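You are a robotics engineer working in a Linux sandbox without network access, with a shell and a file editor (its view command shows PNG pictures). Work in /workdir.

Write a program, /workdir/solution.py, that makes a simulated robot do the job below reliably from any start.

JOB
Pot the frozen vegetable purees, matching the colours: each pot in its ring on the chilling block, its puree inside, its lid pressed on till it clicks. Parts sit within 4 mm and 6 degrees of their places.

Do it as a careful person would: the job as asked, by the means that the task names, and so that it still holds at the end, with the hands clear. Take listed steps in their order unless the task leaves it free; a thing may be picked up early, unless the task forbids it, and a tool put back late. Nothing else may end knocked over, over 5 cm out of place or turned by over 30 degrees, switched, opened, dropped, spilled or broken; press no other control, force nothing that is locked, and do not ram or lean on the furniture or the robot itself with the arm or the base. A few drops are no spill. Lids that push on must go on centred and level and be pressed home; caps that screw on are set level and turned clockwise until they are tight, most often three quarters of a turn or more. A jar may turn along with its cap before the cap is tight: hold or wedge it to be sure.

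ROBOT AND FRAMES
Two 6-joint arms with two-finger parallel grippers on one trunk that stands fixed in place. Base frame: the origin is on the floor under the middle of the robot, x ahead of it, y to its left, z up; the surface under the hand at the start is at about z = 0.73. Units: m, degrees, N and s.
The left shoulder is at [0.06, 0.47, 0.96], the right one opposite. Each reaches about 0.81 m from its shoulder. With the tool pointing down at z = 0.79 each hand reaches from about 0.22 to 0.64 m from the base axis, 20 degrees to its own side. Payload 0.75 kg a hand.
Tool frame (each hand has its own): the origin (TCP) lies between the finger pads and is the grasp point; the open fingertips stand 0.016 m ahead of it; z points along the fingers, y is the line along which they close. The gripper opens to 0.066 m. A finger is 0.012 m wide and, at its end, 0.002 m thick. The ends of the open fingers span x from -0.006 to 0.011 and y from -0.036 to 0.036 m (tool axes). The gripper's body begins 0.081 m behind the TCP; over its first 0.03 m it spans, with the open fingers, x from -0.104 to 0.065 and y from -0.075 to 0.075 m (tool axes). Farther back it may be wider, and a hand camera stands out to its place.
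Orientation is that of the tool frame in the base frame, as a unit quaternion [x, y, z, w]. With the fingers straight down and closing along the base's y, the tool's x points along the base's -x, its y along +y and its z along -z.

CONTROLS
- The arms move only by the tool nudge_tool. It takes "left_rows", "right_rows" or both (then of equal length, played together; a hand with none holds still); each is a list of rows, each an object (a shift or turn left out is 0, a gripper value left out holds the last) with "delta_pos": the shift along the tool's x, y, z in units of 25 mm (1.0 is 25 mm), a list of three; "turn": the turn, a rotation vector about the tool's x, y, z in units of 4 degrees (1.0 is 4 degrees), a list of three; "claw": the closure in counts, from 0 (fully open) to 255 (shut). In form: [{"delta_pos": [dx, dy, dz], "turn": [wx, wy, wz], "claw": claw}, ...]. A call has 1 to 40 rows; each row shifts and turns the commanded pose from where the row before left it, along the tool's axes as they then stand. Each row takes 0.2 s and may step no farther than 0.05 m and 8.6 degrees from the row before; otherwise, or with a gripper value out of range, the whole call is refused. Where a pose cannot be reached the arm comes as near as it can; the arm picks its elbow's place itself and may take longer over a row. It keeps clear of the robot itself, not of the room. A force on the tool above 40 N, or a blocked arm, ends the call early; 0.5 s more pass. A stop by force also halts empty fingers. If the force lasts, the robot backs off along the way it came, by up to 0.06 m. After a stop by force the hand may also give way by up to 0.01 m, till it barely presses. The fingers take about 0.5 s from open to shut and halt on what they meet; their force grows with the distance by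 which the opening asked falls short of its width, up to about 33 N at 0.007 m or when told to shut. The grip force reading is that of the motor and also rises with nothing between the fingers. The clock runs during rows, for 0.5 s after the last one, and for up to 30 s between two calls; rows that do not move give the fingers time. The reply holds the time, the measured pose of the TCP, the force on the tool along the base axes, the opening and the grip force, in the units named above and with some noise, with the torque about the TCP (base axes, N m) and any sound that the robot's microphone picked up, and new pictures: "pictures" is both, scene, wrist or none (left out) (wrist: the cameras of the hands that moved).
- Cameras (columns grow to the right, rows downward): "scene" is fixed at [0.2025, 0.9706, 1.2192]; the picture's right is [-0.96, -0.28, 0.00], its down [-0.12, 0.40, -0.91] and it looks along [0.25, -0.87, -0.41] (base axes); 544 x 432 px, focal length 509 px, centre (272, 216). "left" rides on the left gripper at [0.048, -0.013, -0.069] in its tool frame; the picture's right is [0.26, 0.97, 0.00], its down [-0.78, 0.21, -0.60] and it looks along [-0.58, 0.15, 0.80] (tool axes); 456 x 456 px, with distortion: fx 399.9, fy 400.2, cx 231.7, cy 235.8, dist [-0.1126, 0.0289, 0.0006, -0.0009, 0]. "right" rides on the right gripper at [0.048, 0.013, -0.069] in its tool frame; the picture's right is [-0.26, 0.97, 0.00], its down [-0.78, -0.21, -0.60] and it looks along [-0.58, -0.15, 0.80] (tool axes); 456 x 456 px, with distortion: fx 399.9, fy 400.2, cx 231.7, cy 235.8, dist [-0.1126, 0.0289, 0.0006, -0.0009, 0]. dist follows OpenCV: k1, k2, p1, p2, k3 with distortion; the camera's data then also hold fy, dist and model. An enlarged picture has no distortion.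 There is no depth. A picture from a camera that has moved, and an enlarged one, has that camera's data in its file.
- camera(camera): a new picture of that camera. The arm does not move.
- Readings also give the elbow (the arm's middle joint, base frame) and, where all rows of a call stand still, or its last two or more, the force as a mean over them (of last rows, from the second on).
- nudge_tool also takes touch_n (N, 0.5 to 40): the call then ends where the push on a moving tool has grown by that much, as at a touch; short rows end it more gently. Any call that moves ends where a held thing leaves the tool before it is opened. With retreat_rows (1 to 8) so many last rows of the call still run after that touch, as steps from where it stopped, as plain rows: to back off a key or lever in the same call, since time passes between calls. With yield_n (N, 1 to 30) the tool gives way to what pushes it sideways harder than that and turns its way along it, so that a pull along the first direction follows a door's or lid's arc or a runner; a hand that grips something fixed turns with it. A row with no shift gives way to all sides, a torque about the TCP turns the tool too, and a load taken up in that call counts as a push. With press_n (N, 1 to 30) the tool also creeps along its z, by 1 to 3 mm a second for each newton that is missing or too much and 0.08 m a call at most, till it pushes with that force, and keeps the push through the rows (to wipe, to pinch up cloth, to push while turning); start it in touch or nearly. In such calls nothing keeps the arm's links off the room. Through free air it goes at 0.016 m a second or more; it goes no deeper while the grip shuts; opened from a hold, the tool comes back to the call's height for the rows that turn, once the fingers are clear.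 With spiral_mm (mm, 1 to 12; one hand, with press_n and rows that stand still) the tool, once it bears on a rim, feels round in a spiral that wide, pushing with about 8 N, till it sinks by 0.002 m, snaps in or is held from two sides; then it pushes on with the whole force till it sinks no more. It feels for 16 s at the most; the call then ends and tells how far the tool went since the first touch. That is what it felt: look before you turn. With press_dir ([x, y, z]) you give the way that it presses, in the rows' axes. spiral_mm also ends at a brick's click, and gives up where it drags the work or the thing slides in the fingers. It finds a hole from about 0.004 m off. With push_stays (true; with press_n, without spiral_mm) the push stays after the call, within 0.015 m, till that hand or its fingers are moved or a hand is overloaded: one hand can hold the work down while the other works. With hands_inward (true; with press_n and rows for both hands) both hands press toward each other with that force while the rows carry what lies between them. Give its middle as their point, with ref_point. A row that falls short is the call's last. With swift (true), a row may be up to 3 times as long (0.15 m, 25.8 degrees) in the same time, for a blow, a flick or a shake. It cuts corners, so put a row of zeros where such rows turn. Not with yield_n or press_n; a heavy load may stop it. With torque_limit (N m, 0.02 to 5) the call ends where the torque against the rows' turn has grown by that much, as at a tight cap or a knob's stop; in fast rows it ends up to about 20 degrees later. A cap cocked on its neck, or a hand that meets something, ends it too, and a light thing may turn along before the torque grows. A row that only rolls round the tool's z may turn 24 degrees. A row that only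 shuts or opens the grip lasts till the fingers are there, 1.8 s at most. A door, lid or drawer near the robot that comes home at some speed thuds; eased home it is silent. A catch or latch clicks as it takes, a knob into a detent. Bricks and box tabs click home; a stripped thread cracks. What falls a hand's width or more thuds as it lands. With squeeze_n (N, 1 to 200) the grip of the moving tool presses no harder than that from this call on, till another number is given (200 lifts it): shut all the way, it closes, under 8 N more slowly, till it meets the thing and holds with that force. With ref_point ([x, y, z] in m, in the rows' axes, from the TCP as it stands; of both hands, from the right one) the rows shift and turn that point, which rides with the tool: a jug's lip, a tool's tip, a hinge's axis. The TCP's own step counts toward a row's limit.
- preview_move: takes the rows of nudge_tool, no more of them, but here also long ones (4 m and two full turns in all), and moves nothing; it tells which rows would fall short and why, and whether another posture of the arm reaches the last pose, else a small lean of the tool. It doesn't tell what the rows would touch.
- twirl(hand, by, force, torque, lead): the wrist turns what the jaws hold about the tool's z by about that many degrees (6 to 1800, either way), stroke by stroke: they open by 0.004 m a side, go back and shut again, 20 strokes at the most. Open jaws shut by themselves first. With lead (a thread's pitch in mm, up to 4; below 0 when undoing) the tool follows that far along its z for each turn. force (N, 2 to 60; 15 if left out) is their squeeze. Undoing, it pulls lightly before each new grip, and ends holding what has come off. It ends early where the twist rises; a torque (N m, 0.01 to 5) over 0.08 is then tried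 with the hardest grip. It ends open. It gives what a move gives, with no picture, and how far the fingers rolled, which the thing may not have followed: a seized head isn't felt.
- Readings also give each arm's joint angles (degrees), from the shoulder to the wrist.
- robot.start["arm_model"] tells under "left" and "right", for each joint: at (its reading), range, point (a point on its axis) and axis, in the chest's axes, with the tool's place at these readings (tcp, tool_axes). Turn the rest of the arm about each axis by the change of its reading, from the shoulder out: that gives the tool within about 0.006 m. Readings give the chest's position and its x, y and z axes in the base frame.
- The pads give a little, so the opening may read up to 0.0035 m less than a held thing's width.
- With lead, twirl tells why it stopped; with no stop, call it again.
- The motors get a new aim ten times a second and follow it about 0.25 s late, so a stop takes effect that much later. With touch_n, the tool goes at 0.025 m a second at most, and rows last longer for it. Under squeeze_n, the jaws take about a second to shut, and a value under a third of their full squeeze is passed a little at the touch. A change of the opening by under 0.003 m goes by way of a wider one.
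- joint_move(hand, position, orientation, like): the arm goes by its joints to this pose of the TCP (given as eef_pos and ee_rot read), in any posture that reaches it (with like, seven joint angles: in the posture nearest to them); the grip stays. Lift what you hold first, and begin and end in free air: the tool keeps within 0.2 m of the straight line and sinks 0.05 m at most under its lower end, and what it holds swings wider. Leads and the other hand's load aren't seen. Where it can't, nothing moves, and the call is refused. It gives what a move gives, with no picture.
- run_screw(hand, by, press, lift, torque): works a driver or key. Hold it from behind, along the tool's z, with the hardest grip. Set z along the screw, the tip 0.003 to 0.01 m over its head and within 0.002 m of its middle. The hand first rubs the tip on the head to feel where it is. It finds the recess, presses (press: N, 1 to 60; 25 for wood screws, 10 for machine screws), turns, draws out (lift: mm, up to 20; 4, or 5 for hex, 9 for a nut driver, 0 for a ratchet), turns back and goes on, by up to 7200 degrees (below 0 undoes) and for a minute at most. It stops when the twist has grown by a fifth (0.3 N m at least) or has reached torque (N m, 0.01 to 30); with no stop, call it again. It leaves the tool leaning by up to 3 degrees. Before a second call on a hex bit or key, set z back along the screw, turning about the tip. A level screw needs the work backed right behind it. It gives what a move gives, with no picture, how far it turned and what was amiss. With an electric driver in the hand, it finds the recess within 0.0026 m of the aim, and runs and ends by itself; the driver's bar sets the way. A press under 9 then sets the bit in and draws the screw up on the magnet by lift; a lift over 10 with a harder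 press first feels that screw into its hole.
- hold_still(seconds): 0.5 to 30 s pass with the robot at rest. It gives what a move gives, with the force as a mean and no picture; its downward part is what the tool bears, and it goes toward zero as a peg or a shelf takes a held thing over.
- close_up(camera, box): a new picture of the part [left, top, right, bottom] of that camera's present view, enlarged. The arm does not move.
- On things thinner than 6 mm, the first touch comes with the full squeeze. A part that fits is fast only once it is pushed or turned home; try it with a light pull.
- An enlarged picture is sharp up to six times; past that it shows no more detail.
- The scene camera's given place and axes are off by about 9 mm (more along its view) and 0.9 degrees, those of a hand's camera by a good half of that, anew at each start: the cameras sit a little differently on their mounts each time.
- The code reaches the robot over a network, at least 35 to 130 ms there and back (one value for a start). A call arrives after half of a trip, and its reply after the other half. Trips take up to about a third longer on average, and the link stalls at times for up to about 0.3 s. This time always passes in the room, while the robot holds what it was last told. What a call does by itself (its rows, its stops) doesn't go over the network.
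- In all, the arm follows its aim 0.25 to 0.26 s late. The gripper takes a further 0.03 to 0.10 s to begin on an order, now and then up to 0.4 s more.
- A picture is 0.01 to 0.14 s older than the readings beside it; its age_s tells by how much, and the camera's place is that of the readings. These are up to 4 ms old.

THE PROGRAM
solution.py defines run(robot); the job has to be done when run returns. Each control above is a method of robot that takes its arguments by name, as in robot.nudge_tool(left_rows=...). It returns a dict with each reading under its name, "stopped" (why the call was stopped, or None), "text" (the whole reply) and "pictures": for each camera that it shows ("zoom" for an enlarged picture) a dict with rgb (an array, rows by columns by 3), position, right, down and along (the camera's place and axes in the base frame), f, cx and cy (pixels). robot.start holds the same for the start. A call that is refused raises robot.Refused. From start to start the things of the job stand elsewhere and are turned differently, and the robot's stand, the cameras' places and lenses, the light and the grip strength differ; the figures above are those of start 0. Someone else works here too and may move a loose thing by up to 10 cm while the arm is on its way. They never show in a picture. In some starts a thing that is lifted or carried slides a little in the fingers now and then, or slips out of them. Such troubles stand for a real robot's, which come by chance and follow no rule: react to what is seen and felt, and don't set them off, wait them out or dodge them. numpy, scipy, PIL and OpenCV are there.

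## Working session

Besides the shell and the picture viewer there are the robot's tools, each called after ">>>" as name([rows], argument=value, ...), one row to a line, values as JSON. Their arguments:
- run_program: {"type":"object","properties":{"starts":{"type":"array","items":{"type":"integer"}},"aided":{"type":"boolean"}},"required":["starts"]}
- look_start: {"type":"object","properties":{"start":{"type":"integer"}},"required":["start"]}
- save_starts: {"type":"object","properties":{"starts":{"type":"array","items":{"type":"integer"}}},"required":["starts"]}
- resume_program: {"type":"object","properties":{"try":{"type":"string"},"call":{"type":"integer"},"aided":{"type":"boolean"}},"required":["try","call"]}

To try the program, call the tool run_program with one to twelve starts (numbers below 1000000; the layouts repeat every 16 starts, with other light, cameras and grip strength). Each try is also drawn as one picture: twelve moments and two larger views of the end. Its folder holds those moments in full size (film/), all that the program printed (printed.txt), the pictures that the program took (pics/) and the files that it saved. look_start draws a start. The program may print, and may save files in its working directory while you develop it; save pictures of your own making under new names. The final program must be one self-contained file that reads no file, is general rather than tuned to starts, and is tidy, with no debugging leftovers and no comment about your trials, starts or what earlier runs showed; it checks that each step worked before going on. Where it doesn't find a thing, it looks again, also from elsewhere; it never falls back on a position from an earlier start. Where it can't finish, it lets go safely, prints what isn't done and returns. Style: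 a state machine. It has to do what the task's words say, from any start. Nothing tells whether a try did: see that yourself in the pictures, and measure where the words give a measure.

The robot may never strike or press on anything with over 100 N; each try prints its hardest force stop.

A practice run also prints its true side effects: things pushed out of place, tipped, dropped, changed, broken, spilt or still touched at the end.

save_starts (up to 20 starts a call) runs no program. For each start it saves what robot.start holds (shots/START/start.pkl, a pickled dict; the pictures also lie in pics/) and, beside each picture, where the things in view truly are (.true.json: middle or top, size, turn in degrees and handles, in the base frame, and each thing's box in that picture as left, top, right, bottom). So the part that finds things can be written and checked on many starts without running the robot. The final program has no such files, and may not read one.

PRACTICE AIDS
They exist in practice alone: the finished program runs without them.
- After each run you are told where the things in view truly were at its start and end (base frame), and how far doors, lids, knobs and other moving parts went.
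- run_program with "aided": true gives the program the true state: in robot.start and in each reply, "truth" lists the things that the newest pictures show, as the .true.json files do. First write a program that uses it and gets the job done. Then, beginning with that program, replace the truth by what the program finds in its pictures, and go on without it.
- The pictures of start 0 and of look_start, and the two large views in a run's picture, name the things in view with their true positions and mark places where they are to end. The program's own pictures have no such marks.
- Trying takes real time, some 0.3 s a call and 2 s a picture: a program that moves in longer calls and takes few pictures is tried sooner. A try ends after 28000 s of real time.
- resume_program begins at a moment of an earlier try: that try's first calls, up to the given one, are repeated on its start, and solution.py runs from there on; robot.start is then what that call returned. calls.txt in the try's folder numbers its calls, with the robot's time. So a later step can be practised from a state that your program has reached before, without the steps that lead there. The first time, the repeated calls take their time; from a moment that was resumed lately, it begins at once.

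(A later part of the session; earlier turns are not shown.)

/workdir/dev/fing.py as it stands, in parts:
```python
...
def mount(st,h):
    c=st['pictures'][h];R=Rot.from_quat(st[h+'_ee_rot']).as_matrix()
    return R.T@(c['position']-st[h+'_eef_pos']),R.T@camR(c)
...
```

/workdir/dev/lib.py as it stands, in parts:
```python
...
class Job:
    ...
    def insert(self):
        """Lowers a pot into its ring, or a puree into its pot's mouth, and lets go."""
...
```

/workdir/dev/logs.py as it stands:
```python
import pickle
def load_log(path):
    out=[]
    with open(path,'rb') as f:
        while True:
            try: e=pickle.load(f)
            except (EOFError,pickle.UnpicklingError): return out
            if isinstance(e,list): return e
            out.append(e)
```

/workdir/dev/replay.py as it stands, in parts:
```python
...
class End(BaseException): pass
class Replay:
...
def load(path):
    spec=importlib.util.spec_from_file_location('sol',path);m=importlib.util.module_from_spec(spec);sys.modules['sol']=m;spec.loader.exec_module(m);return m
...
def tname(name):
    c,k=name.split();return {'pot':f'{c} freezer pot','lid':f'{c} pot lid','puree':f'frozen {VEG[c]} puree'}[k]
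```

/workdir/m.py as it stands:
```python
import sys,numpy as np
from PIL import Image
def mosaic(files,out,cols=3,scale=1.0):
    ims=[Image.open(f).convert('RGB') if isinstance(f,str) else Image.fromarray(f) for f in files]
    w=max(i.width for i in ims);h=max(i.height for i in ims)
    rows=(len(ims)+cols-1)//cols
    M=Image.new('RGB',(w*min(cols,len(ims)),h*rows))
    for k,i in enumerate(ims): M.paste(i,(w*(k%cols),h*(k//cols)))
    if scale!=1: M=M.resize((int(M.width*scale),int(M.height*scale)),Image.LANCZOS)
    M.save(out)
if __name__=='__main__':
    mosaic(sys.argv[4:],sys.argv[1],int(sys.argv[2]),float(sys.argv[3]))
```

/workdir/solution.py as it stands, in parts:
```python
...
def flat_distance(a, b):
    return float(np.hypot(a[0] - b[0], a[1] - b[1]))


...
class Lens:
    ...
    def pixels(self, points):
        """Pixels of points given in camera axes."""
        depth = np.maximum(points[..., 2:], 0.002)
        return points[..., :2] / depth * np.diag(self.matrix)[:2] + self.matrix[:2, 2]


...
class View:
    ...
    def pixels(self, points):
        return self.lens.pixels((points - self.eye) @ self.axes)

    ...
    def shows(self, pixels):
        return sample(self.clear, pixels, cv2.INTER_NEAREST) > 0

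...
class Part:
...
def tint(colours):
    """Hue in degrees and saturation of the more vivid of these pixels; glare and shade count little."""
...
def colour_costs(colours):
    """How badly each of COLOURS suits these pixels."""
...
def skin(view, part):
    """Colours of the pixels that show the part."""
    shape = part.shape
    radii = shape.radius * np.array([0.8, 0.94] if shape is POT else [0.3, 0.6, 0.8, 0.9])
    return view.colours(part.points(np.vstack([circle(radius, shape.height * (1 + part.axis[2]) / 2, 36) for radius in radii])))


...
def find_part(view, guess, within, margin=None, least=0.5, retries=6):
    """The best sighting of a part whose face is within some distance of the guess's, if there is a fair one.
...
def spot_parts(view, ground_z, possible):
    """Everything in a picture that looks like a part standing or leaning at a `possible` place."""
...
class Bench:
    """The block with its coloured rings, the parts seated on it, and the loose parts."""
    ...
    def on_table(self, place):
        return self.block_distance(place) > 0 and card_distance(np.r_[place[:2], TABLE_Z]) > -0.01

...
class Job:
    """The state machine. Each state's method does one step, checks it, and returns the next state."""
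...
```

```bash
cd /workdir; python3 - <<'E'
import sys; sys.path.insert(0,'dev')
from replay import *
for run,c,a,b in (('023_start51','green',428,450),):
    log=load_log(f'/workdir/runs/{run}/log.pkl')
    for i in range(a,b):
        n,k,r=log[i]
        print(i,n,r.get('heard'),r.get('right_force'),r.get('right_opening'), [ (t['name'],t['centre'],t.get('tilt')) for t in r.get('truth',[]) if 'pea' in t['name'] or 'green' in t['name']])
    print(log[435][2]['text'][:1500])
E
```

```text
428 nudge_tool None [-7.6, -5.1, 1.5] 0.0559 [('green freezer pot', [0.565, 0.011, 0.758], 0), ('frozen pea puree', [0.564, 0.01, 0.755], 0), ('green pot lid', [0.562, 0.006, 0.794], 7)]
429 nudge_tool None [-3.0, -2.4, 1.4] 0.0559 [('green freezer pot', [0.565, 0.011, 0.758], 0), ('frozen pea puree', [0.564, 0.01, 0.755], 0), ('green pot lid', [0.563, 0.006, 0.794], 7)]
430 nudge_tool None [-0.9, -0.7, 2.2] 0.0559 [('green freezer pot', [0.565, 0.011, 0.758], 0), ('frozen pea puree', [0.564, 0.01, 0.755], 0), ('green pot lid', [0.566, 0.007, 0.794], 8)]
431 nudge_tool None [-6.4, -5.7, 2.4] 0.0559 [('green freezer pot', [0.565, 0.011, 0.758], 1), ('frozen pea puree', [0.564, 0.01, 0.756], 1), ('green pot lid', [0.563, 0.006, 0.786], 8)]
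432 nudge_tool None [-4.3, -3.2, 2.0] 0.0559 [('green freezer pot', [0.567, 0.014, 0.758], 0), ('frozen pea puree', [0.566, 0.013, 0.756], 0), ('green pot lid', [0.567, 0.013, 0.787], 10)]
433 nudge_tool None [-3.7, -3.7, 4.4] 0.0559 [('green freezer pot', [0.567, 0.014, 0.758], 1), ('frozen pea puree', [0.566, 0.013, 0.756], 1), ('green pot lid', [0.567, 0.013, 0.785], 10)]
434 nudge_tool None [-1.6, -1.8, 3.1] 0.0559 [('green freezer pot', [0.567, 0.014, 0.758], 1), ('frozen pea puree', [0.566, 0.013, 0.756], 1), ('green pot lid', [0.567, 0.013, 0.784], 10)]
435 nudge_tool None [-8.6, -8.1, 3.8] 0.0559 [('green freezer pot', [0.567, 0.014, 0.758], 0), ('frozen pea puree', [0.566, 0.013, 0.755], 0), ('green pot lid', [0.567, 0.013, 0.78], 10)]
436 nudge_tool None [-0.9, -0.7, 1.0] 0.0559 [('green freezer pot', [0.567, 0.014, 0.758], 0), ('frozen pea puree', [0.566, 0.013, 0.755], 0), ('green pot lid', [0.567, 0.013, 0.78], 9)]
437 nudge_tool None [-0.8, -0.5, -0.4] 0.0659 [('green freezer pot', [0.567, 0.014, 0.758], 0), ('frozen pea puree', [0.566, 0.013, 0.755], 0), ('green pot lid', [0.567, 0.014, 0.777], 0)]
438 nudge_tool None [1.5, 1.1, -2.8] 0.0659 [('green freezer pot', [0.567, 0.014, 0.758], 0), ('frozen pea puree', [0.566, 0.013, 0.755], 0), ('green pot lid', [0.567, 0.014, 0.777], 0)]
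439 nudge_tool None [8.3, 5.9, -2.3] 0.0659 [('green freezer pot', [0.567, 0.014, 0.758], 0), ('frozen pea puree', [0.566, 0.013, 0.755], 0), ('green pot lid', [0.567, 0.014, 0.777], 0)]
440 camera None None None [('green freezer pot', [0.567, 0.014, 0.758], 0), ('frozen pea puree', [0.566, 0.013, 0.755], 0), ('green pot lid', [0.567, 0.014, 0.777], 0)]
441 nudge_tool None [-8.9, -7.9, 0.1] 0.0 [('green freezer pot', [0.567, 0.014, 0.758], 0), ('frozen pea puree', [0.566, 0.013, 0.755], 0), ('green pot lid', [0.567, 0.014, 0.777], 0)]
442 nudge_tool None [1.1, 0.2, 2.2] 0.0 [('green freezer pot', [0.567, 0.014, 0.758], 0), ('frozen pea puree', [0.566, 0.013, 0.755], 0), ('green pot lid', [0.567, 0.014, 0.777], 0)]
443 nudge_tool snap [-9.7, -8.1, 4.2] 0.0 [('green freezer pot', [0.567, 0.014, 0.758], 0), ('frozen pea puree', [0.566, 0.013, 0.755], 0), ('green pot lid', [0.567, 0.014, 0.777], 0)]
444 nudge_tool None [-2.1, -3.5, 17.6] 0.0 [('green freezer pot', [0.567, 0.014, 0.758], 2), ('frozen pea puree', [0.566, 0.013, 0.756], 2), ('green pot lid', [0.568, 0.015, 0.777], 2)]
445 nudge_tool None [-2.0, -4.0, 29.2] 0.0 [('green freezer pot', [0.568, 0.015, 0.759], 5), ('frozen pea puree', [0.566, 0.014, 0.757], 5), ('green pot lid', [0.569, 0.017, 0.778], 5)]
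446 nudge_tool None [-9.3, -9.1, 2.6] 0.0 [('green freezer pot', [0.565, 0.012, 0.758], 0), ('frozen pea puree', [0.563, 0.011, 0.755], 0), ('green pot lid', [0.565, 0.012, 0.777], 0)]
447 nudge_tool None [1.4, 0.0, -4.5] 0.0659 [('green freezer pot', [0.565, 0.012, 0.758], 0), ('frozen pea puree', [0.563, 0.011, 0.755], 0), ('green pot lid', [0.565, 0.012, 0.777], 0)]
448 joint_move None [-9.7, -8.1, -0.3] 0.0659 [('green freezer pot', [0.565, 0.012, 0.758], 0), ('frozen pea puree', [0.563, 0.011, 0.755], 0), ('green pot lid', [0.565, 0.012, 0.777], 0)]
449 nudge_tool None [-11.1, -6.0, 1.5] 0.0659 [('green freezer pot', [0.565, 0.012, 0.758], 0), ('frozen pea puree', [0.563, 0.011, 0.755], 0), ('green pot lid', [0.565, 0.012, 0.777], 0)]
time: 768.2
left_eef_pos: [0.3865, 0.5453, 1.0608]
left_ee_rot: [0.926, 0.232, 0.279, -0.103]
left_force: [-0.2, 0.3, 0.4]
left_wrist_torque: [-0.05, -0.03, 0.05]
left_opening: 0.0659
left_grasp_force: 0.1
left_joint angles: [-2.8, -23.5, 0.0, 119.9, -21.4, 55.0, -146.8]
left_elbow: [-0.005, 0.4672, 1.2588]
right_eef_pos: [0.5663, 0.0034, 0.7961]
right_ee_rot: [0.832, 0.451, 0.279, -0.163]
right_force: [-8.6, -8.1, 3.8]
right_wrist_torque: [-0.07, 0.14, 0.0]
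right_opening: 0.0559
right_grasp_force: 33.1
right_joint angles: [39.8, 61.6, 0.0, 47.2, 19.5, 36.6, 150.7]
right_elbow: [0.2839, -0.283, 1.0499]
right joints allow a turn about the tool's z of: [20.0, -320.0]
chest position: [0.0, 0.0003, 0.9601]
chest axes: [[1.0, 0.0, 0.0001], [0.0, 1.0, 0.0], [-0.0001, 0.0, 1.0]]
```

```bash
cd /workdir; python3 - <<'E'
import sys; sys.path.insert(0,'dev')
from replay import *
import glob
for run in sorted(glob.glob('/workdir/runs/023_*')):
    log=load_log(f'{run}/log.pkl')
    print(run[-7:],[(i,r.get('heard') , 'P' if 'press_n' in k else '') for i,(n,k,r) in enumerate(log) if r.get('heard')])
E
```

```text
start48 [(424, 'snap', 'P'), (456, 'snap', 'P'), (536, 'snap', 'P'), (570, 'snap', 'P'), (619, 'snap', 'P'), (672, 'snap', 'P')]
start49 [(488, 'snap', 'P'), (526, 'snap', 'P'), (611, 'snap', 'P'), (647, 'snap', 'P'), (697, 'snap', 'P')]
start50 [(426, 'snap', 'P'), (464, 'snap', 'P'), (607, 'snap', 'P'), (642, 'snap', 'P'), (677, 'snap', 'P')]
start51 [(394, 'snap', 'P'), (443, 'snap', ''), (648, 'snap', 'P'), (683, 'snap', 'P'), (716, 'snap', 'P'), (762, 'snap', 'P')]
start52 [(444, 'snap', 'P'), (477, 'snap', 'P'), (540, 'snap', 'P'), (576, 'snap', 'P'), (611, 'snap', 'P'), (659, 'snap', '')]
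start53 [(404, 'snap', 'P'), (440, 'snap', 'P'), (516, 'snap', 'P'), (567, 'snap', 'P'), (600, 'snap', 'P'), (634, 'snap', 'P')]
start54 [(406, 'snap', 'P'), (466, 'snap', 'P'), (499, 'snap', 'P'), (538, 'snap', 'P'), (576, 'snap', 'P'), (609, 'snap', 'P')]
start55 [(397, 'snap', 'P'), (445, 'snap', 'P'), (501, 'snap', 'P'), (540, 'snap', 'P'), (576, 'snap', 'P'), (608, 'snap', 'P')]
start60 [(374, 'snap', 'P'), (440, 'snap', 'P'), (499, 'snap', ''), (687, 'snap', 'P'), (732, 'snap', 'P'), (784, 'snap', 'P')]
start61 [(367, 'snap', 'P'), (417, 'snap', 'P'), (484, 'snap', 'P'), (534, 'snap', 'P'), (569, 'snap', 'P'), (636, 'snap', 'P')]
start62 [(392, 'snap', 'P'), (442, 'snap', 'P'), (523, 'snap', 'P'), (559, 'snap', 'P'), (594, 'snap', 'P'), (628, 'snap', 'P')]
start63 [(367, 'snap', 'P'), (399, 'snap', 'P'), (448, 'snap', 'P'), (481, 'snap', 'P'), (513, 'snap', 'P'), (546, 'snap', 'P')]
```

```bash
cd /workdir; cat dev/replay.py | head -60; python3 - <<'E'
import sys; sys.path.insert(0,'dev')
from replay import *
import glob,itertools
for run in sorted(glob.glob('/workdir/runs/023_*')):
    log=load_log(f'{run}/log.pkl')
    for c in ('red','green','orange','purple','white','yellow'):
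        zs=[(i,t['centre'][2]) for i,(n,k,r) in enumerate(log) for t in r.get('truth',[]) if t['name']==tname(c+' lid') and .77<t['centre'][2]<.779]
        print(run[-7:],c,[(z,next(g)[0]) for z,g in itertools.groupby(zs,key=lambda x:x[1])][-6:])
E
```

```text
"""replays a try's replies into the Job of the current (or a given) source"""
import pickle,sys,importlib.util,builtins,numpy as np
sys.path.insert(0,'/workdir/dev');sys.path.insert(0,'/workdir')
np.set_printoptions(precision=2,suppress=True,linewidth=200)
from logs import load_log
class End(BaseException): pass
class Replay:
    class Refused(Exception): pass
    def __init__(s,log,stop=None): s.log=log;s.start=log[0][2];s.i=0;s.stop=stop
    def __getattr__(s,name):
        def g(**k):
            if s.i+1>=len(s.log) or s.i==s.stop: raise End('end at %d'%s.i)
            m,kk,r=s.log[s.i+1]
            if m!=name: raise End('call %d is %s, not %s'%(s.i+1,m,name))
            s.i+=1
            if isinstance(r,str): raise s.Refused(r)
            return r
        return g
    def truth(s,back=0): return {t['name']:t for t in s.log[s.i-back][2].get('truth',[])}
def load(path):
    spec=importlib.util.spec_from_file_location('sol',path);m=importlib.util.module_from_spec(spec);sys.modules['sol']=m;spec.loader.exec_module(m);return m
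def replay(run,hook=None,src=None,stop=None):
    log=load_log(f'/workdir/runs/{run}/log.pkl');m=load(src or f'/workdir/runs/{run}/solution.py')
    r=Replay(log,stop);job=m.Job(r);m.note=(lambda *a:hook(m,job,r,*a)) if hook else (lambda *a:None)
    try: job.run()
    except End as e: print(e)
    return m,job,r
VEG={'red':'tomato','green':'pea','orange':'carrot','purple':'beetroot','white':'potato','yellow':'pumpkin'}
def tname(name):
    c,k=name.split();return {'pot':f'{c} freezer pot','lid':f'{c} pot lid','puree':f'frozen {VEG[c]} puree'}[k]
start48 red [(0.777, 416), (0.775, 424), (0.776, 425)]
start48 green [(0.777, 449), (0.776, 456)]
start48 orange [(0.777, 528), (0.776, 536)]
start48 purple []
start48 white []
start48 yellow []
start49 red [(0.777, 481), (0.775, 488), (0.776, 489)]
start49 green [(0.777, 518), (0.776, 526)]
start49 orange [(0.777, 604), (0.775, 611), (0.776, 612)]
start49 purple []
start49 white []
start49 yellow []
start50 red [(0.777, 414), (0.775, 426), (0.776, 427)]
start50 green [(0.777, 456), (0.775, 464), (0.776, 465)]
start50 orange []
start50 purple []
start50 white []
start50 yellow []
start51 red [(0.777, 387), (0.775, 394), (0.776, 395)]
start51 green [(0.778, 536), (0.777, 537), (0.776, 562), (0.777, 563), (0.776, 575), (0.777, 576)]
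start51 orange [(0.777, 639), (0.775, 648), (0.776, 649)]
start51 purple []
start51 white []
start51 yellow []
start52 red [(0.777, 436), (0.775, 444), (0.776, 445)]
start52 green [(0.777, 469), (0.776, 477)]
start52 orange [(0.777, 532), (0.775, 540), (0.776, 541)]
start52 purple []
start52 white []
start52 yellow []
start53 red [(0.777, 396), (0.775, 404), (0.776, 405)]
start53 green [(0.777, 432), (0.776, 440)]
start53 orange [(0.778, 508), (0.777, 509), (0.775, 516), (0.776, 517)]
start53 purple []
start53 white []
start53 yellow []
start54 red [(0.777, 397), (0.775, 406), (0.776, 407)]
start54 green [(0.777, 458), (0.775, 466), (0.776, 467)]
start54 orange [(0.777, 491), (0.775, 499), (0.776, 500)]
start54 purple []
start54 white []
start54 yellow []
start55 red [(0.777, 388), (0.775, 397), (0.776, 398)]
start55 green [(0.777, 438), (0.775, 445), (0.776, 446)]
start55 orange [(0.777, 492), (0.775, 501), (0.776, 502)]
start55 purple []
start55 white []
start55 yellow [(0.777, 600), (0.776, 608)]
start60 red [(0.777, 366), (0.776, 374)]
start60 green [(0.777, 432), (0.775, 440), (0.776, 441)]
start60 orange [(0.777, 492), (0.776, 580), (0.777, 581), (0.776, 592), (0.777, 593)]
start60 purple []
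start60 white []
start60 yellow []
start61 red [(0.777, 359), (0.775, 367), (0.776, 368)]
start61 green [(0.777, 410), (0.775, 417), (0.776, 418)]
start61 orange [(0.777, 477), (0.775, 484), (0.776, 485)]
start61 purple []
start61 white []
start61 yellow []
start62 red [(0.777, 384), (0.775, 392), (0.776, 393)]
start62 green [(0.777, 434), (0.776, 442)]
start62 orange [(0.777, 512), (0.775, 523), (0.776, 524)]
start62 purple []
start62 white []
start62 yellow []
start63 red [(0.777, 359), (0.775, 367), (0.776, 368)]
start63 green [(0.777, 392), (0.775, 399), (0.776, 400)]
start63 orange [(0.777, 441), (0.775, 448), (0.776, 449)]
start63 purple []
start63 white []
start63 yellow []
```

```bash
cd /workdir; awk -F'[][]' '$2>=270 && $2<=405' runs/023_start49/notes.txt | cut -c1-200; head -20 runs/023_start49/notes.txt | cut -c1-200; python3 - <<'E'
import sys; sys.path.insert(0,'dev')
from replay import *
log=load_log('/workdir/runs/023_start49/log.pkl')
for i in range(285,300):
    n,k,r=log[i]
    print(i,n,list(k)[:1],r.get('right_eef_pos'),r.get('right_joint angles'),r.get('right_elbow'),r.get('right_force'),r.get('stopped'))
print([(i,t['centre'],t['tilt']) for i,(n,k,r) in enumerate(log) for t in r.get('truth',[]) if 'beet' in t['name'] and n=='camera'][:60])
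E
```

```text
[270]   hold [ 0.002 -0.04   0.017] 0.01 0.93
[270]   block 0.08 1.00 0.31 [ 0.172 -0.097  0.288]
[271]   steps 1
[271] lined [-0.6  0.2  1.4] [ -34.6   52.4   56.7  -11.2   48.8 -149.3]
[272] lower [-0.8 -1.   1.3] [0.6, -0.5, 1.9]
[273] lower [-2.6 -1.6 -1.6] [-7.6, 4.7, 1.5]
[277]   block 0.16 0.99 0.90 [ 0.081  0.002 -0.758]
[277]   pot [ 0.119  0.501 -0.035] 0.93
[277]   disc [0.96]
[296] !!! purple puree, search: stopped in row 10 (right hand): the arm was blocked (upper arm on something outside); the commanded pose is now the measured one
[349] !!! purple puree, search: it is nowhere to be seen
[403] !!! purple puree, search: it is nowhere to be seen
[16]   block 0.95 0.96 1.10 [ -8.9 -11.6  23.8]
[18]   block 0.94 0.96 2.31 [ -5.5  -3.  -33.8]
[20]   block 0.81 0.95 0.91 [ 0.4 -1.2 -5. ]
[22]   block 0.64 0.93 4.64 [ 0.486 -0.353  0.244]
[37]   block 0.96 0.93 3.03 [5.4 6.9 8.3]
[39]   block 0.94 0.95 2.28 [1.9 1.7 8.2]
[41]   block 0.83 0.97 0.62 [0.6 0.5 2.2]
[43]   block 0.66 0.93 0.72 [ 0.148  0.196 -0.066]
[43] survey [ 0.5  0.  -1.6] 17
[47] plan red pot [0.543 0.173 0.763] [ 2.1  3.9 -0. ] tilt 0.00 left 0.05 lean 26.00 -113.63 [0.27  0.06  0.752]
[49]   hover [ 0.698  0.065 -0.387] 1.00
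[50]   steps 1
[51]   down [ 1.5 -0.5  1.9] [-23.6  56.4  55.6 -24.4  70.6 -80.5]
[54]   hold [ 0.67  -0.076 -0.374] 0.41 0.88
[56]   hold [ 0.003 -0.002 -0.018] 0.10 0.88
[58]   hold [-0.036 -0.007  0.004] 0.06 0.88
[59]   steps 1
[59] lined [-0.5  0.5 -1.3] [-55.2  48.3  74.  -17.6  77.  -42.6]
[60] lower [-0.469  0.627  0.391] [1.2, -1.5, 3.9]
[66] plan red pot [0.27  0.058 0.753] [-0.5 -2.4  0.7] tilt 0.00 right 0.10 lean 26.00 140.34 True
285 camera ['camera'] None None None None None
286 nudge_tool ['left_rows'] [0.3857, -0.5443, 1.0623] [-1.8, -23.4, 0.0, 119.7, -22.7, 55.9, -141.5] [-0.005, -0.4682, 1.2592] [0.4, 0.2, -0.4] None
287 camera ['camera'] None None None None None
288 nudge_tool ['left_rows'] [0.3857, -0.5443, 1.0623] [-1.8, -23.5, 0.0, 119.7, -22.7, 55.9, -141.5] [-0.005, -0.4682, 1.2592] [1.1, 0.5, 0.5] None
289 camera ['camera'] None None None None None
290 nudge_tool ['left_rows'] [0.3856, -0.5444, 1.0624] [-1.9, -23.5, 0.0, 119.7, -22.7, 55.9, -141.6] [-0.005, -0.4682, 1.2592] [0.6, 0.5, -0.3] None
291 nudge_tool ['left_rows'] [0.3857, -0.5444, 1.0623] [-1.9, -23.5, 0.0, 119.7, -22.7, 55.9, -141.6] [-0.005, -0.4682, 1.2592] [0.5, 1.3, 0.1] None
292 nudge_tool ['right_rows'] [0.5128, -0.2256, 0.9671] [33.1, 10.8, 0.0, 104.7, -28.1, 26.6, -143.5] [0.156, -0.408, 1.244] [-3.5, -3.5, 0.5] None
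293 camera ['camera'] None None None None None
294 nudge_tool ['right_rows'] [0.3588, -0.2348, 0.9637] [48.0, -11.4, 0.0, 132.4, -44.7, 27.3, -119.6] [0.0601, -0.471, 1.266] [3.5, 2.8, 0.0] None
295 camera ['camera'] None None None None None
296 nudge_tool ['right_rows'] [0.2307, -0.2631, 0.9492] [67.4, -32.1, 0.0, 150.7, -42.4, 35.4, -118.3] [0.0181, -0.571, 1.246] [1.1, 2.4, -0.5] stopped in row 10 (right hand): the arm was blocked (upper arm on something outside); the commanded pose is now the measured one
297 nudge_tool ['right_rows'] [0.2331, -0.2571, 0.9621] [67.5, -32.2, 0.0, 148.1, -40.4, 37.3, -121.0] [0.0181, -0.571, 1.246] [4.2, 7.6, -8.3] None
298 joint_move ['hand'] [0.2318, -0.2614, 0.9614] [67.6, -32.2, 0.0, 147.4, -38.3, 39.7, -123.3] [0.0181, -0.571, 1.246] [0.1, 2.9, -4.8] None
299 nudge_tool ['right_rows'] [0.2015, -0.2136, 0.9387] [88.8, -12.7, 0.0, 140.5, -55.1, 56.1, -69.3] [0.06, -0.4779, 1.266] [2.2, -3.7, 0.4] None
[(4, [0.724, 0.258, 0.745], 0), (6, [0.724, 0.258, 0.745], 0), (8, [0.724, 0.258, 0.745], 0), (10, [0.724, 0.258, 0.745], 0), (12, [0.724, 0.258, 0.745], 0), (14, [0.724, 0.258, 0.745], 0), (16, [0.724, 0.258, 0.745], 0), (18, [0.724, 0.258, 0.745], 0), (20, [0.724, 0.258, 0.745], 0), (22, [0.724, 0.258, 0.745], 0), (25, [0.724, 0.258, 0.745], 0), (27, [0.724, 0.258, 0.745], 0), (29, [0.724, 0.258, 0.745], 0), (31, [0.724, 0.258, 0.745], 0), (33, [0.724, 0.258, 0.745], 0), (35, [0.724, 0.258, 0.745], 0), (37, [0.724, 0.258, 0.745], 0), (39, [0.724, 0.258, 0.745], 0), (41, [0.724, 0.258, 0.745], 0), (43, [0.724, 0.258, 0.745], 0), (47, [0.724, 0.258, 0.745], 0), (49, [0.724, 0.258, 0.745], 0), (54, [0.724, 0.258, 0.745], 0), (56, [0.724, 0.258, 0.745], 0), (58, [0.724, 0.258, 0.745], 0), (66, [0.724, 0.258, 0.745], 0), (68, [0.724, 0.258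, 0.745], 0), (74, [0.724, 0.258, 0.745], 0), (76, [0.724, 0.258, 0.745], 0), (78, [0.724, 0.258, 0.745], 0), (90, [0.724, 0.258, 0.745], 0), (95, [0.724, 0.258, 0.745], 0), (97, [0.724, 0.258, 0.745], 0), (103, [0.724, 0.258, 0.745], 0), (105, [0.724, 0.258, 0.745], 0), (107, [0.724, 0.258, 0.745], 0), (114, [0.724, 0.258, 0.745], 0), (116, [0.724, 0.258, 0.745], 0), (118, [0.724, 0.258, 0.745], 0), (124, [0.724, 0.258, 0.745], 0), (126, [0.724, 0.258, 0.745], 0), (128, [0.724, 0.258, 0.745], 0), (137, [0.724, 0.258, 0.745], 0), (139, [0.724, 0.258, 0.745], 0), (141, [0.724, 0.258, 0.745], 0), (148, [0.724, 0.258, 0.745], 0), (150, [0.724, 0.258, 0.745], 0), (152, [0.724, 0.258, 0.745], 0), (164, [0.724, 0.258, 0.745], 0), (166, [0.724, 0.258, 0.745], 0), (168, [0.724, 0.258, 0.745], 0), (173, [0.724, 0.258, 0.745], 0), (175, [0.724, 0.258, 0.745], 0), (177, [0.724, 0.258, 0.745], 0), (185, [0.724, 0.258, 0.745], 0), (187, [0.724, 0.258, 0.745], 0), (189, [0.724, 0.258, 0.745], 0), (195, [0.724, 0.258, 0.745], 0), (197, [0.724, 0.258, 0.745], 0), (199, [0.724, 0.258, 0.745], 0)]
```

```bash
cd /workdir; cat dev/pics.py dev/ov.py dev/show.py; head -20 runs/023_start50/notes.txt | cut -c1-200
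```

```text
"""pics.py RUN i j k ... -> v/a.png"""
from replay import *
from m import mosaic
import cv2
ims=[];log=None
for a in sys.argv[1:]:
    if '_' in a: log=load_log(f'/workdir/runs/{a}/log.pkl');run=a;continue
    i=int(a)
    while log[i][0]!='camera': i-=1
    im=np.ascontiguousarray(list(log[i][2]['pictures'].values())[0]['rgb']).copy()
    for c,w in(((0,0,0),3),((255,255,255),1)): cv2.putText(im,'%s %d'%(run,i),(4,16),0,.5,c,w)
    ims.append(im)
mosaic(ims,'/workdir/v/a.png',4,1)
"""ov.py RUN call.. : overlays of the believed hold, block and seated parts right after each of these pictures was used"""
from replay import *
import cv2
from m import mosaic
run=sys.argv[1];want=set(map(int,sys.argv[2:]));log=load_log(f'/workdir/runs/{run}/log.pkl');m=load(f'/workdir/runs/{run}/solution.py');m.print=m.note=lambda *a,**k:None
class R(Replay):
    def __getattr__(s,name):
        g=Replay.__getattr__(s,name)
        def h(**k):
            if s.i in want: shot(s.i)
            if s.i>=max(want): raise End('done')
            return g(**k)
        return h
ims=[]
def shot(i,S=2):
    hand=job.hand;v=hand.view((log[i][2]['pictures'][hand.side]['rgb'],hand.reading,hand.opening));b=job.bench
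    im=cv2.resize(np.clip(v.rgb*1.1,0,255).astype(np.uint8),None,fx=S,fy=S,interpolation=cv2.INTER_CUBIC)
    def dots(P,c):
        for u in v.pixels(P)*S+(S-1)/2: cv2.circle(im,(int(round(u[0])),int(round(u[1]))),1,c,-1)
    for c in m.RING_CENTRES: dots(m.on_block(b.calibration.block,c+m.circle(m.RING_OUTER,0,60)),(0,255,255))
    for part,col in [(p,(0,0,255)) for p in b.parts()]+([(job.held.moved(v.pose),(255,0,255))] if job.held else []):
        for nm,(p,_) in m.shape_curves(part.shape,m.swing(m.UP,part.axis).T@(v.eye-part.foot)).items():
            if nm!='floor': dots(part.points(p),col)
    cv2.putText(im,str(i),(4,20),0,.7,(0,0,0),2);ims.append(im)
r=R(log)
# start from the last snapshot before the first wanted call, if the run has its own
job=m.Job(r) if log[0][2]['time']<1 else m.restore(r)
try: job.run()
except End as e: print(e)
mosaic(ims,'/workdir/v/a.png',2,.9)
"""show.py set run:i:name ... -> v/a.png with the fits of every shape near that thing"""
from bench import *
from b_far import possible
from m import mosaic
def draw(v,part,fit=None,c=None,S=3,H=75):
    c=v.pixels(part.middle) if c is None else c;x,y=int(c[0])-H,int(c[1])-H
    im=cv2.warpAffine(np.clip(v.rgb*1.15,0,255).astype(np.uint8),np.array([[S,0,-x*S],[0,S,-y*S]],float),(2*H*S,2*H*S),flags=cv2.INTER_CUBIC)
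    if part is not None:
        R=swing(UP,part.axis)
        for nm,(p,_) in shape_curves(part.shape,R.T@(v.eye-part.foot)).items():
            for u in (v.pixels(part.points(p))-[x,y])*S: cv2.circle(im,(int(u[0]),int(u[1])),1,{'outline':(0,255,255),'mark':(255,0,255)}.get(nm,(0,255,0)),-1)
    return im
def label(im,s):
    cv2.putText(im,s,(4,16),0,.5,(0,0,0),3);cv2.putText(im,s,(4,16),0,.5,(255,255,255),1);return im
if __name__=='__main__':
    F={(d['run'][-1],d['i']):d for d in pickle.load(open(f'../views/{sys.argv[1]}.pkl','rb'))};ims=[]
    for a in sys.argv[2:]:
        r,i,nm=a.split(':');d=F[r,int(i)];v=mk(d);t=d['all'][nm.replace('_',' ')];c=np.array(t['centre'])
        S=[s for s in spot_parts(v,.7345,lambda p:flat_distance(p,c)<.03)]
        for s in sorted(S,key=lambda s:-s.merit)[:2]: ims.append(label(draw(v,s.part,c=v.pixels(c)),'%s t%d: %s m%.2f t%.0f'%(a,t['tilt'],s.part.shape.name,s.merit,s.part.tilt/DEG)))
    mosaic(ims,'../v/a.png',4,.85)
[13] !!! survey, survey: the arm fell short
[29]   block 1.00 0.97 0.79 [-2.4 12.2 -7.8]
[31]   block 0.95 0.98 0.64 [0.4 1.7 7.3]
[33]   block 0.83 0.93 0.65 [ 0.399 -0.204  0.514]
[35]   block 0.66 0.92 5.24 [ 0.7 -0.3  1.4]
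[50]   block 1.00 0.96 1.35 [ 1.2  0.3 -1.2]
[52]   block 0.94 0.94 1.13 [0.325 0.276 0.142]
[54]   block 0.84 0.96 0.58 [0.7 0.9 3.9]
[56]   block 0.68 0.92 0.58 [-0.025  0.013 -0.582]
[56] survey [ 0.6  0.  -1.5] 17
[60] plan red pot [0.513 0.278 0.763] [1.9 0.5 2.3] tilt 0.00 left 0.04 lean 26.00 -154.94 [0.33  0.12  0.752]
[62]   hover [ 0.925 -0.519 -0.347] 1.00
[64]   steps 2
[65]   down [ 0.6 -1.3  2.1] [-15.9  55.5  57.1 -18.1  86.1 -37.2]
[68]   hold [0.911 0.067 0.086] 0.24 0.98
[70]   hold [-0.005  0.016  0.006] 0.08 0.96
[72]   hold [-0.002 -0.006  0.01 ] 0.02 1.00
[73]   steps 1
[73] lined [ 0.7 -0.4  1.7] [-44.6  46.5  76.5 -17.7  76.9 -33.6]
[75] lower [0.7 0.5 2. ] [-4.1, 4.0, 5.7]
```

```bash
cd /workdir; python3 - <<'E'
import sys; sys.path.insert(0,'dev')
from replay import *
log=load_log('/workdir/runs/023_start50/log.pkl')
for i in range(1,30):
    n,k,r=log[i]
    if n!='camera': print(i,n,list(k)[:1],r.get('left_eef_pos'),r.get('left_joint angles'),r.get('left_elbow'),r.get('left_force'),r.get('stopped'))
print(log[13][2]['text'])
E
python3 dev/pics.py 023_start49 4 6 8 10 023_start50 38 40 42 44
```

```text
1 joint_move ['hand'] [0.393, 0.5382, 1.053] [-2.3, -21.5, 0.0, 119.1, -19.5, 55.1, -143.0] [0.0049, 0.4678, 1.2611] [3.7, -0.7, 1.3] None
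2 joint_move ['hand'] [0.3927, 0.5384, 1.0527] [-2.4, -21.6, 0.0, 119.2, -19.5, 55.1, -143.0] [0.0049, 0.4678, 1.2611] [3.1, -0.5, 0.6] None
3 nudge_tool ['left_rows'] [0.392, 0.5398, 1.0619] [-2.6, -22.9, 0.0, 119.2, -19.6, 54.5, -143.6] [-0.0022, 0.4671, 1.2591] [-0.5, -0.8, -1.9] None
5 nudge_tool ['left_rows'] [0.6358, 0.5398, 1.0598] [-2.4, 24.2, 0.0, 62.7, -15.0, 62.4, -152.3] [0.2369, 0.4769, 1.2089] [-8.1, -0.1, -3.0] None
7 nudge_tool ['left_rows'] [0.6761, 0.4381, 1.061] [7.1, 34.2, 0.0, 45.9, -13.8, 68.9, -154.6] [0.2762, 0.443, 1.1753] [-10.6, 1.9, -4.7] None
9 nudge_tool ['left_rows'] [0.6495, 0.2792, 1.0563] [22.1, 35.2, 0.0, 44.8, -14.1, 69.3, -154.6] [0.2652, 0.3859, 1.1713] [-6.1, 3.2, -2.1] None
11 nudge_tool ['left_rows'] [0.548, 0.0868, 1.0663] [42.4, 34.9, 0.0, 43.8, -14.2, 69.4, -154.5] [0.2231, 0.3209, 1.1721] [10.6, -8.1, 3.2] None
13 nudge_tool ['left_rows'] [0.3499, -0.0774, 1.0347] [66.3, 36.2, 0.0, 46.6, -14.3, 68.6, -154.6] [0.1499, 0.264, 1.167] [5.8, -10.4, 2.3] None
14 joint_move ['hand'] [0.3933, 0.5382, 1.0532] [-2.4, -21.5, 0.0, 119.1, -19.2, 55.0, -144.0] [0.005, 0.468, 1.2609] [3.5, -1.2, 2.2] None
15 joint_move ['hand'] [0.3932, 0.5389, 1.0534] [-2.4, -21.7, 0.0, 119.3, -19.6, 54.7, -143.7] [0.005, 0.468, 1.2609] [4.5, 0.0, 1.7] None
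16 nudge_tool ['left_rows'] [0.3746, 0.5106, 1.0603] [3.0, -26.9, 0.0, 122.4, -20.2, 56.0, -142.7] [-0.023, 0.474, 1.2541] [3.3, 1.8, 2.2] None
18 nudge_tool ['left_rows'] [0.6192, 0.4909, 1.0593] [2.6, 19.6, 0.0, 69.8, -15.5, 60.1, -151.1] [0.217, 0.4632, 1.223] [-6.8, -0.5, -2.1] None
20 nudge_tool ['left_rows'] [0.6526, 0.3855, 1.0604] [12.4, 29.0, 0.0, 54.7, -14.3, 65.6, -153.2] [0.2532, 0.4269, 1.194] [-9.0, 1.3, -2.7] None
22 nudge_tool ['left_rows'] [0.6125, 0.2344, 1.0606] [27.6, 29.3, 0.0, 54.4, -14.9, 65.3, -153.0] [0.2358, 0.3778, 1.193] [-4.7, 2.5, -0.8] None
24 nudge_tool ['left_rows'] [0.4985, 0.0626, 1.0567] [47.3, 29.1, 0.0, 55.2, -14.7, 65.4, -153.6] [0.1939, 0.325, 1.1932] [3.7, -4.1, 0.8] None
26 nudge_tool ['left_rows'] [0.2945, -0.0848, 1.0594] [71.5, 29.6, 0.0, 54.0, -14.7, 65.2, -152.8] [0.1239, 0.28, 1.1907] [1.5, -4.3, 1.5] None
28 nudge_tool ['left_rows'] [0.3498, 0.335, 1.0608] [35.0, -26.7, 0.0, 122.2, -19.7, 55.5, -143.1] [-0.0069, 0.517, 1.255] [2.9, -2.3, 1.1] None
time: 20.6
left_eef_pos: [0.3499, -0.0774, 1.0347]
left_ee_rot: [0.896, -0.35, 0.259, 0.09]
left_force: [5.8, -10.4, 2.3]
left_wrist_torque: [0.07, 0.06, -0.02]
left_opening: 0.066
left_grasp_force: 0.1
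left_joint angles: [66.3, 36.2, 0.0, 46.6, -14.3, 68.6, -154.6]
left_elbow: [0.1499, 0.264, 1.167]
right_eef_pos: [0.3925, -0.5392, 1.0526]
right_ee_rot: [0.922, -0.263, 0.27, 0.081]
right_force: [2.4, 0.6, 1.2]
right_wrist_torque: [0.01, 0.03, -0.01]
right_opening: 0.066
right_grasp_force: 0.1
right_joint angles: [-2.6, -21.7, 0.0, 119.5, -19.5, 54.6, -143.3]
right_elbow: [0.004, -0.4679, 1.261]
left joints allow a turn about the tool's z of: [20.0, -330.0]
chest position: [0.0, 0.0002, 0.96]
chest axes: [[1.0, 0.0, 0.0], [0.0, 1.0, 0.0], [0.0, 0.0, 1.0]]
```

View /workdir/v/a.png

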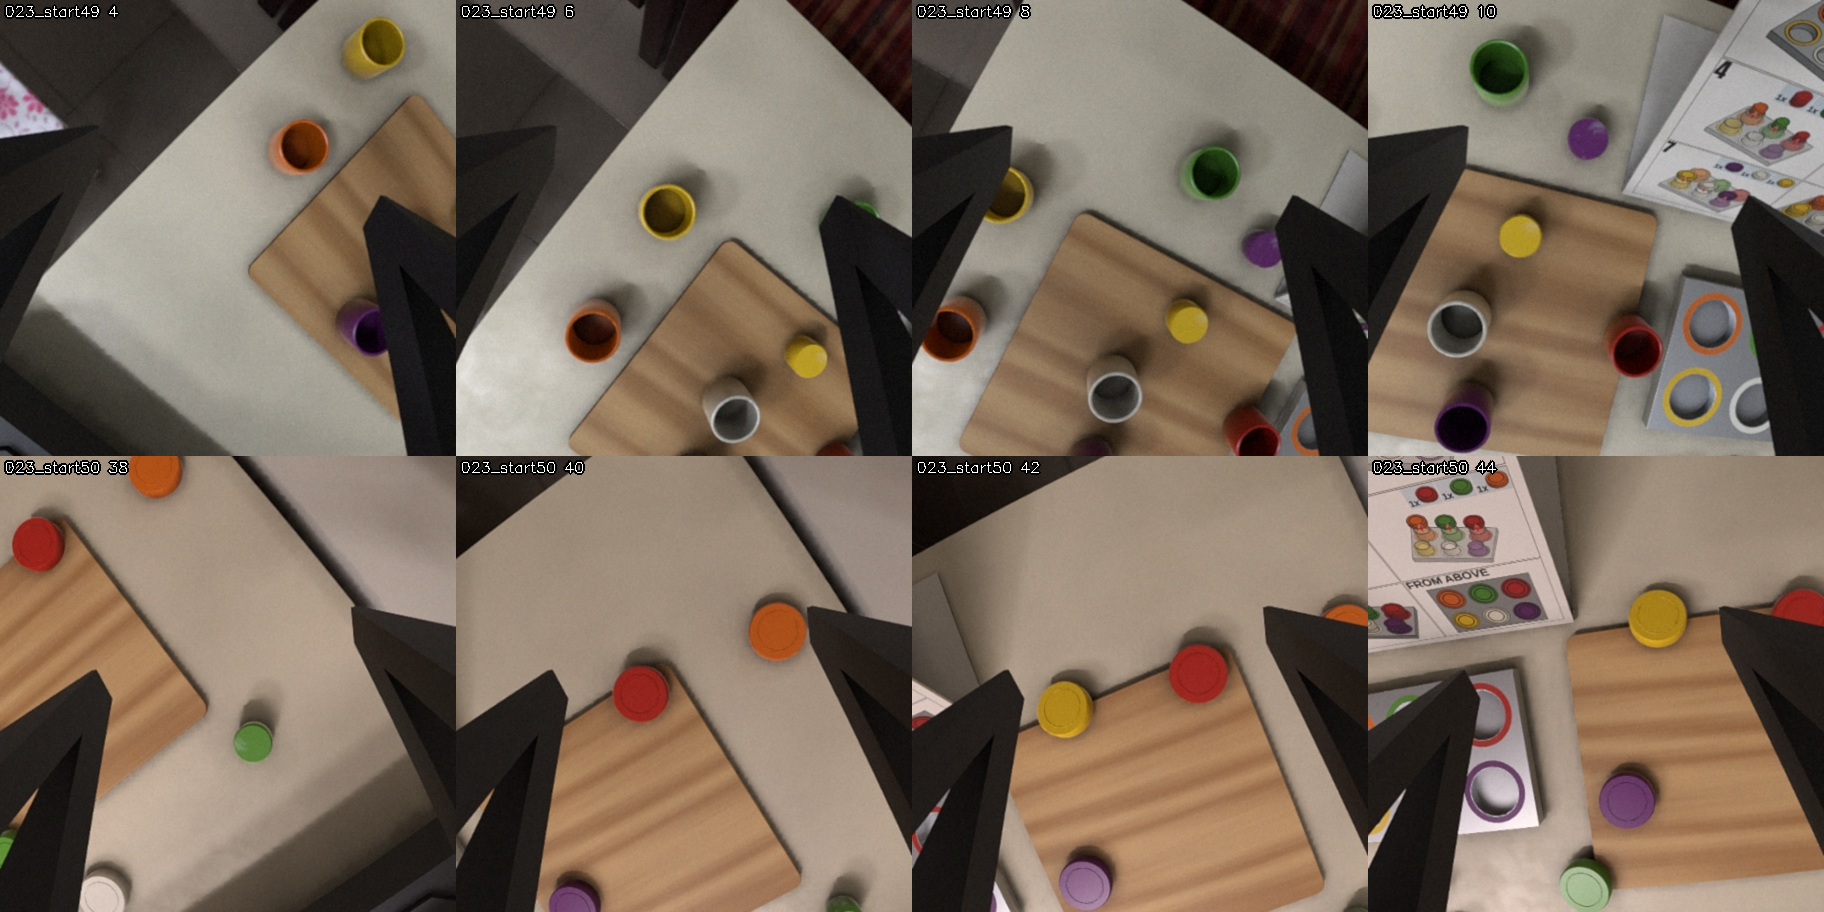

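```bash
cd /workdir; cat > dev/r_spot.py <<'E'
"""r_spot.py RUN colour_kind : why the survey's views do or do not show a part"""
from replay import *
run,name=sys.argv[1],sys.argv[2].replace('_',' ')
log=load_log(f'/workdir/runs/{run}/log.pkl');m=load(f'/workdir/runs/{run}/solution.py');m.note=lambda *a:None
r=Replay(log);job=m.Job(r)
true=np.array(next(t['centre'] for n,k,x in log for t in x.get('truth',[]) if t['name']==tname(name)));print(true)
orig=m.Bench.update
def upd(self,views):
    for j,v in enumerate(views):
        px=v.pixels(true[None])
        if not v.shows(px)[0]: continue
        print('view',j,px,v.eye)
        shape={'pot':m.POT,'lid':m.LID,'puree':m.PUREE}[name.split()[1]]
        s=m.find_part(v,m.Part(shape,true),0.03,margin=3,least=0)
        print('   direct',(s.part.middle-true)*1000,s.part.tilt/m.DEG,s.quality,s.fit.evidence,m.tint(m.skin(v,s.part)),m.colour_costs(m.skin(v,s.part)))
        for s in m.spot_parts(v,.7345,lambda p:m.flat_distance(p,true)<.04):
            print('   spot',s.part.shape.name,(s.part.middle-true)*1000,s.part.tilt/m.DEG,s.quality,s.fit.evidence,s.costs,self.on_table(s.part.middle))
    raise End()
m.Bench.update=upd
try: job.run()
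except End: pass
for h in job.hands: print(h.side,(h.mount[0]-h.given_mount[0])*1000)
E
python3 dev/r_spot.py 023_start49 purple_puree & python3 dev/r_spot.py 023_start50 orange_lid > /tmp/b.txt; wait; cat /tmp/b.txt
```

```text
[0.72 0.26 0.74]
view 2 [[368.27 270.99]] [0.68 0.46 1.14]
   direct [ 5.01 -2.08 -2.32] 5.2880914448024665 0.6569858712715855 23.48806488224071 (290.1981506347656, 0.5631306171417236) [25.   25.   25.    0.01 22.02 25.  ]
view 3 [[239.   163.36]] [0.66 0.3  1.14]
   direct [ 5.94  0.18 -7.31] 5.815622716659393 0.5 32.58896472556904 (289.900634765625, 0.5708887577056885) [25.   25.   25.    0.   22.63 25.  ]
view 14 [[15.51 40.27]] [ 0.56 -0.11  1.14]
   direct [ 6.33  7.85 -4.39] 2.8037163770520777 0.7433531746031746 22.229476244642793 (292.806640625, 0.5787205696105957) [25.   25.   25.    0.03 23.26 25.  ]
left [-1.65 -0.87  4.53]
right [3.23 5.32 0.38]
[ 0.63 -0.56  0.74]
survey, survey: the arm fell short
view 10 [[177.46  24.99]] [ 0.38 -0.52  1.15]
   direct [ 1.52  6.9  -1.45] 15.188159982633104 0.5252659574468085 12.833474854441214 (22.622066497802734, 0.8687030673027039) [ 6.32  6.65  0.    9.95 25.    7.34]
view 11 [[346.29 195.33]] [ 0.62 -0.49  1.15]
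   direct [ 2.92  3.55 -1.05] 3.394355824362176 0.873015873015873 65.28088860426195 (22.083202362060547, 0.8517424464225769) [ 6.02  6.75  0.01  9.84 25.    7.66]
left [1.89 1.38 0.33]
right [ 5.54  1.93 -1.85]
```

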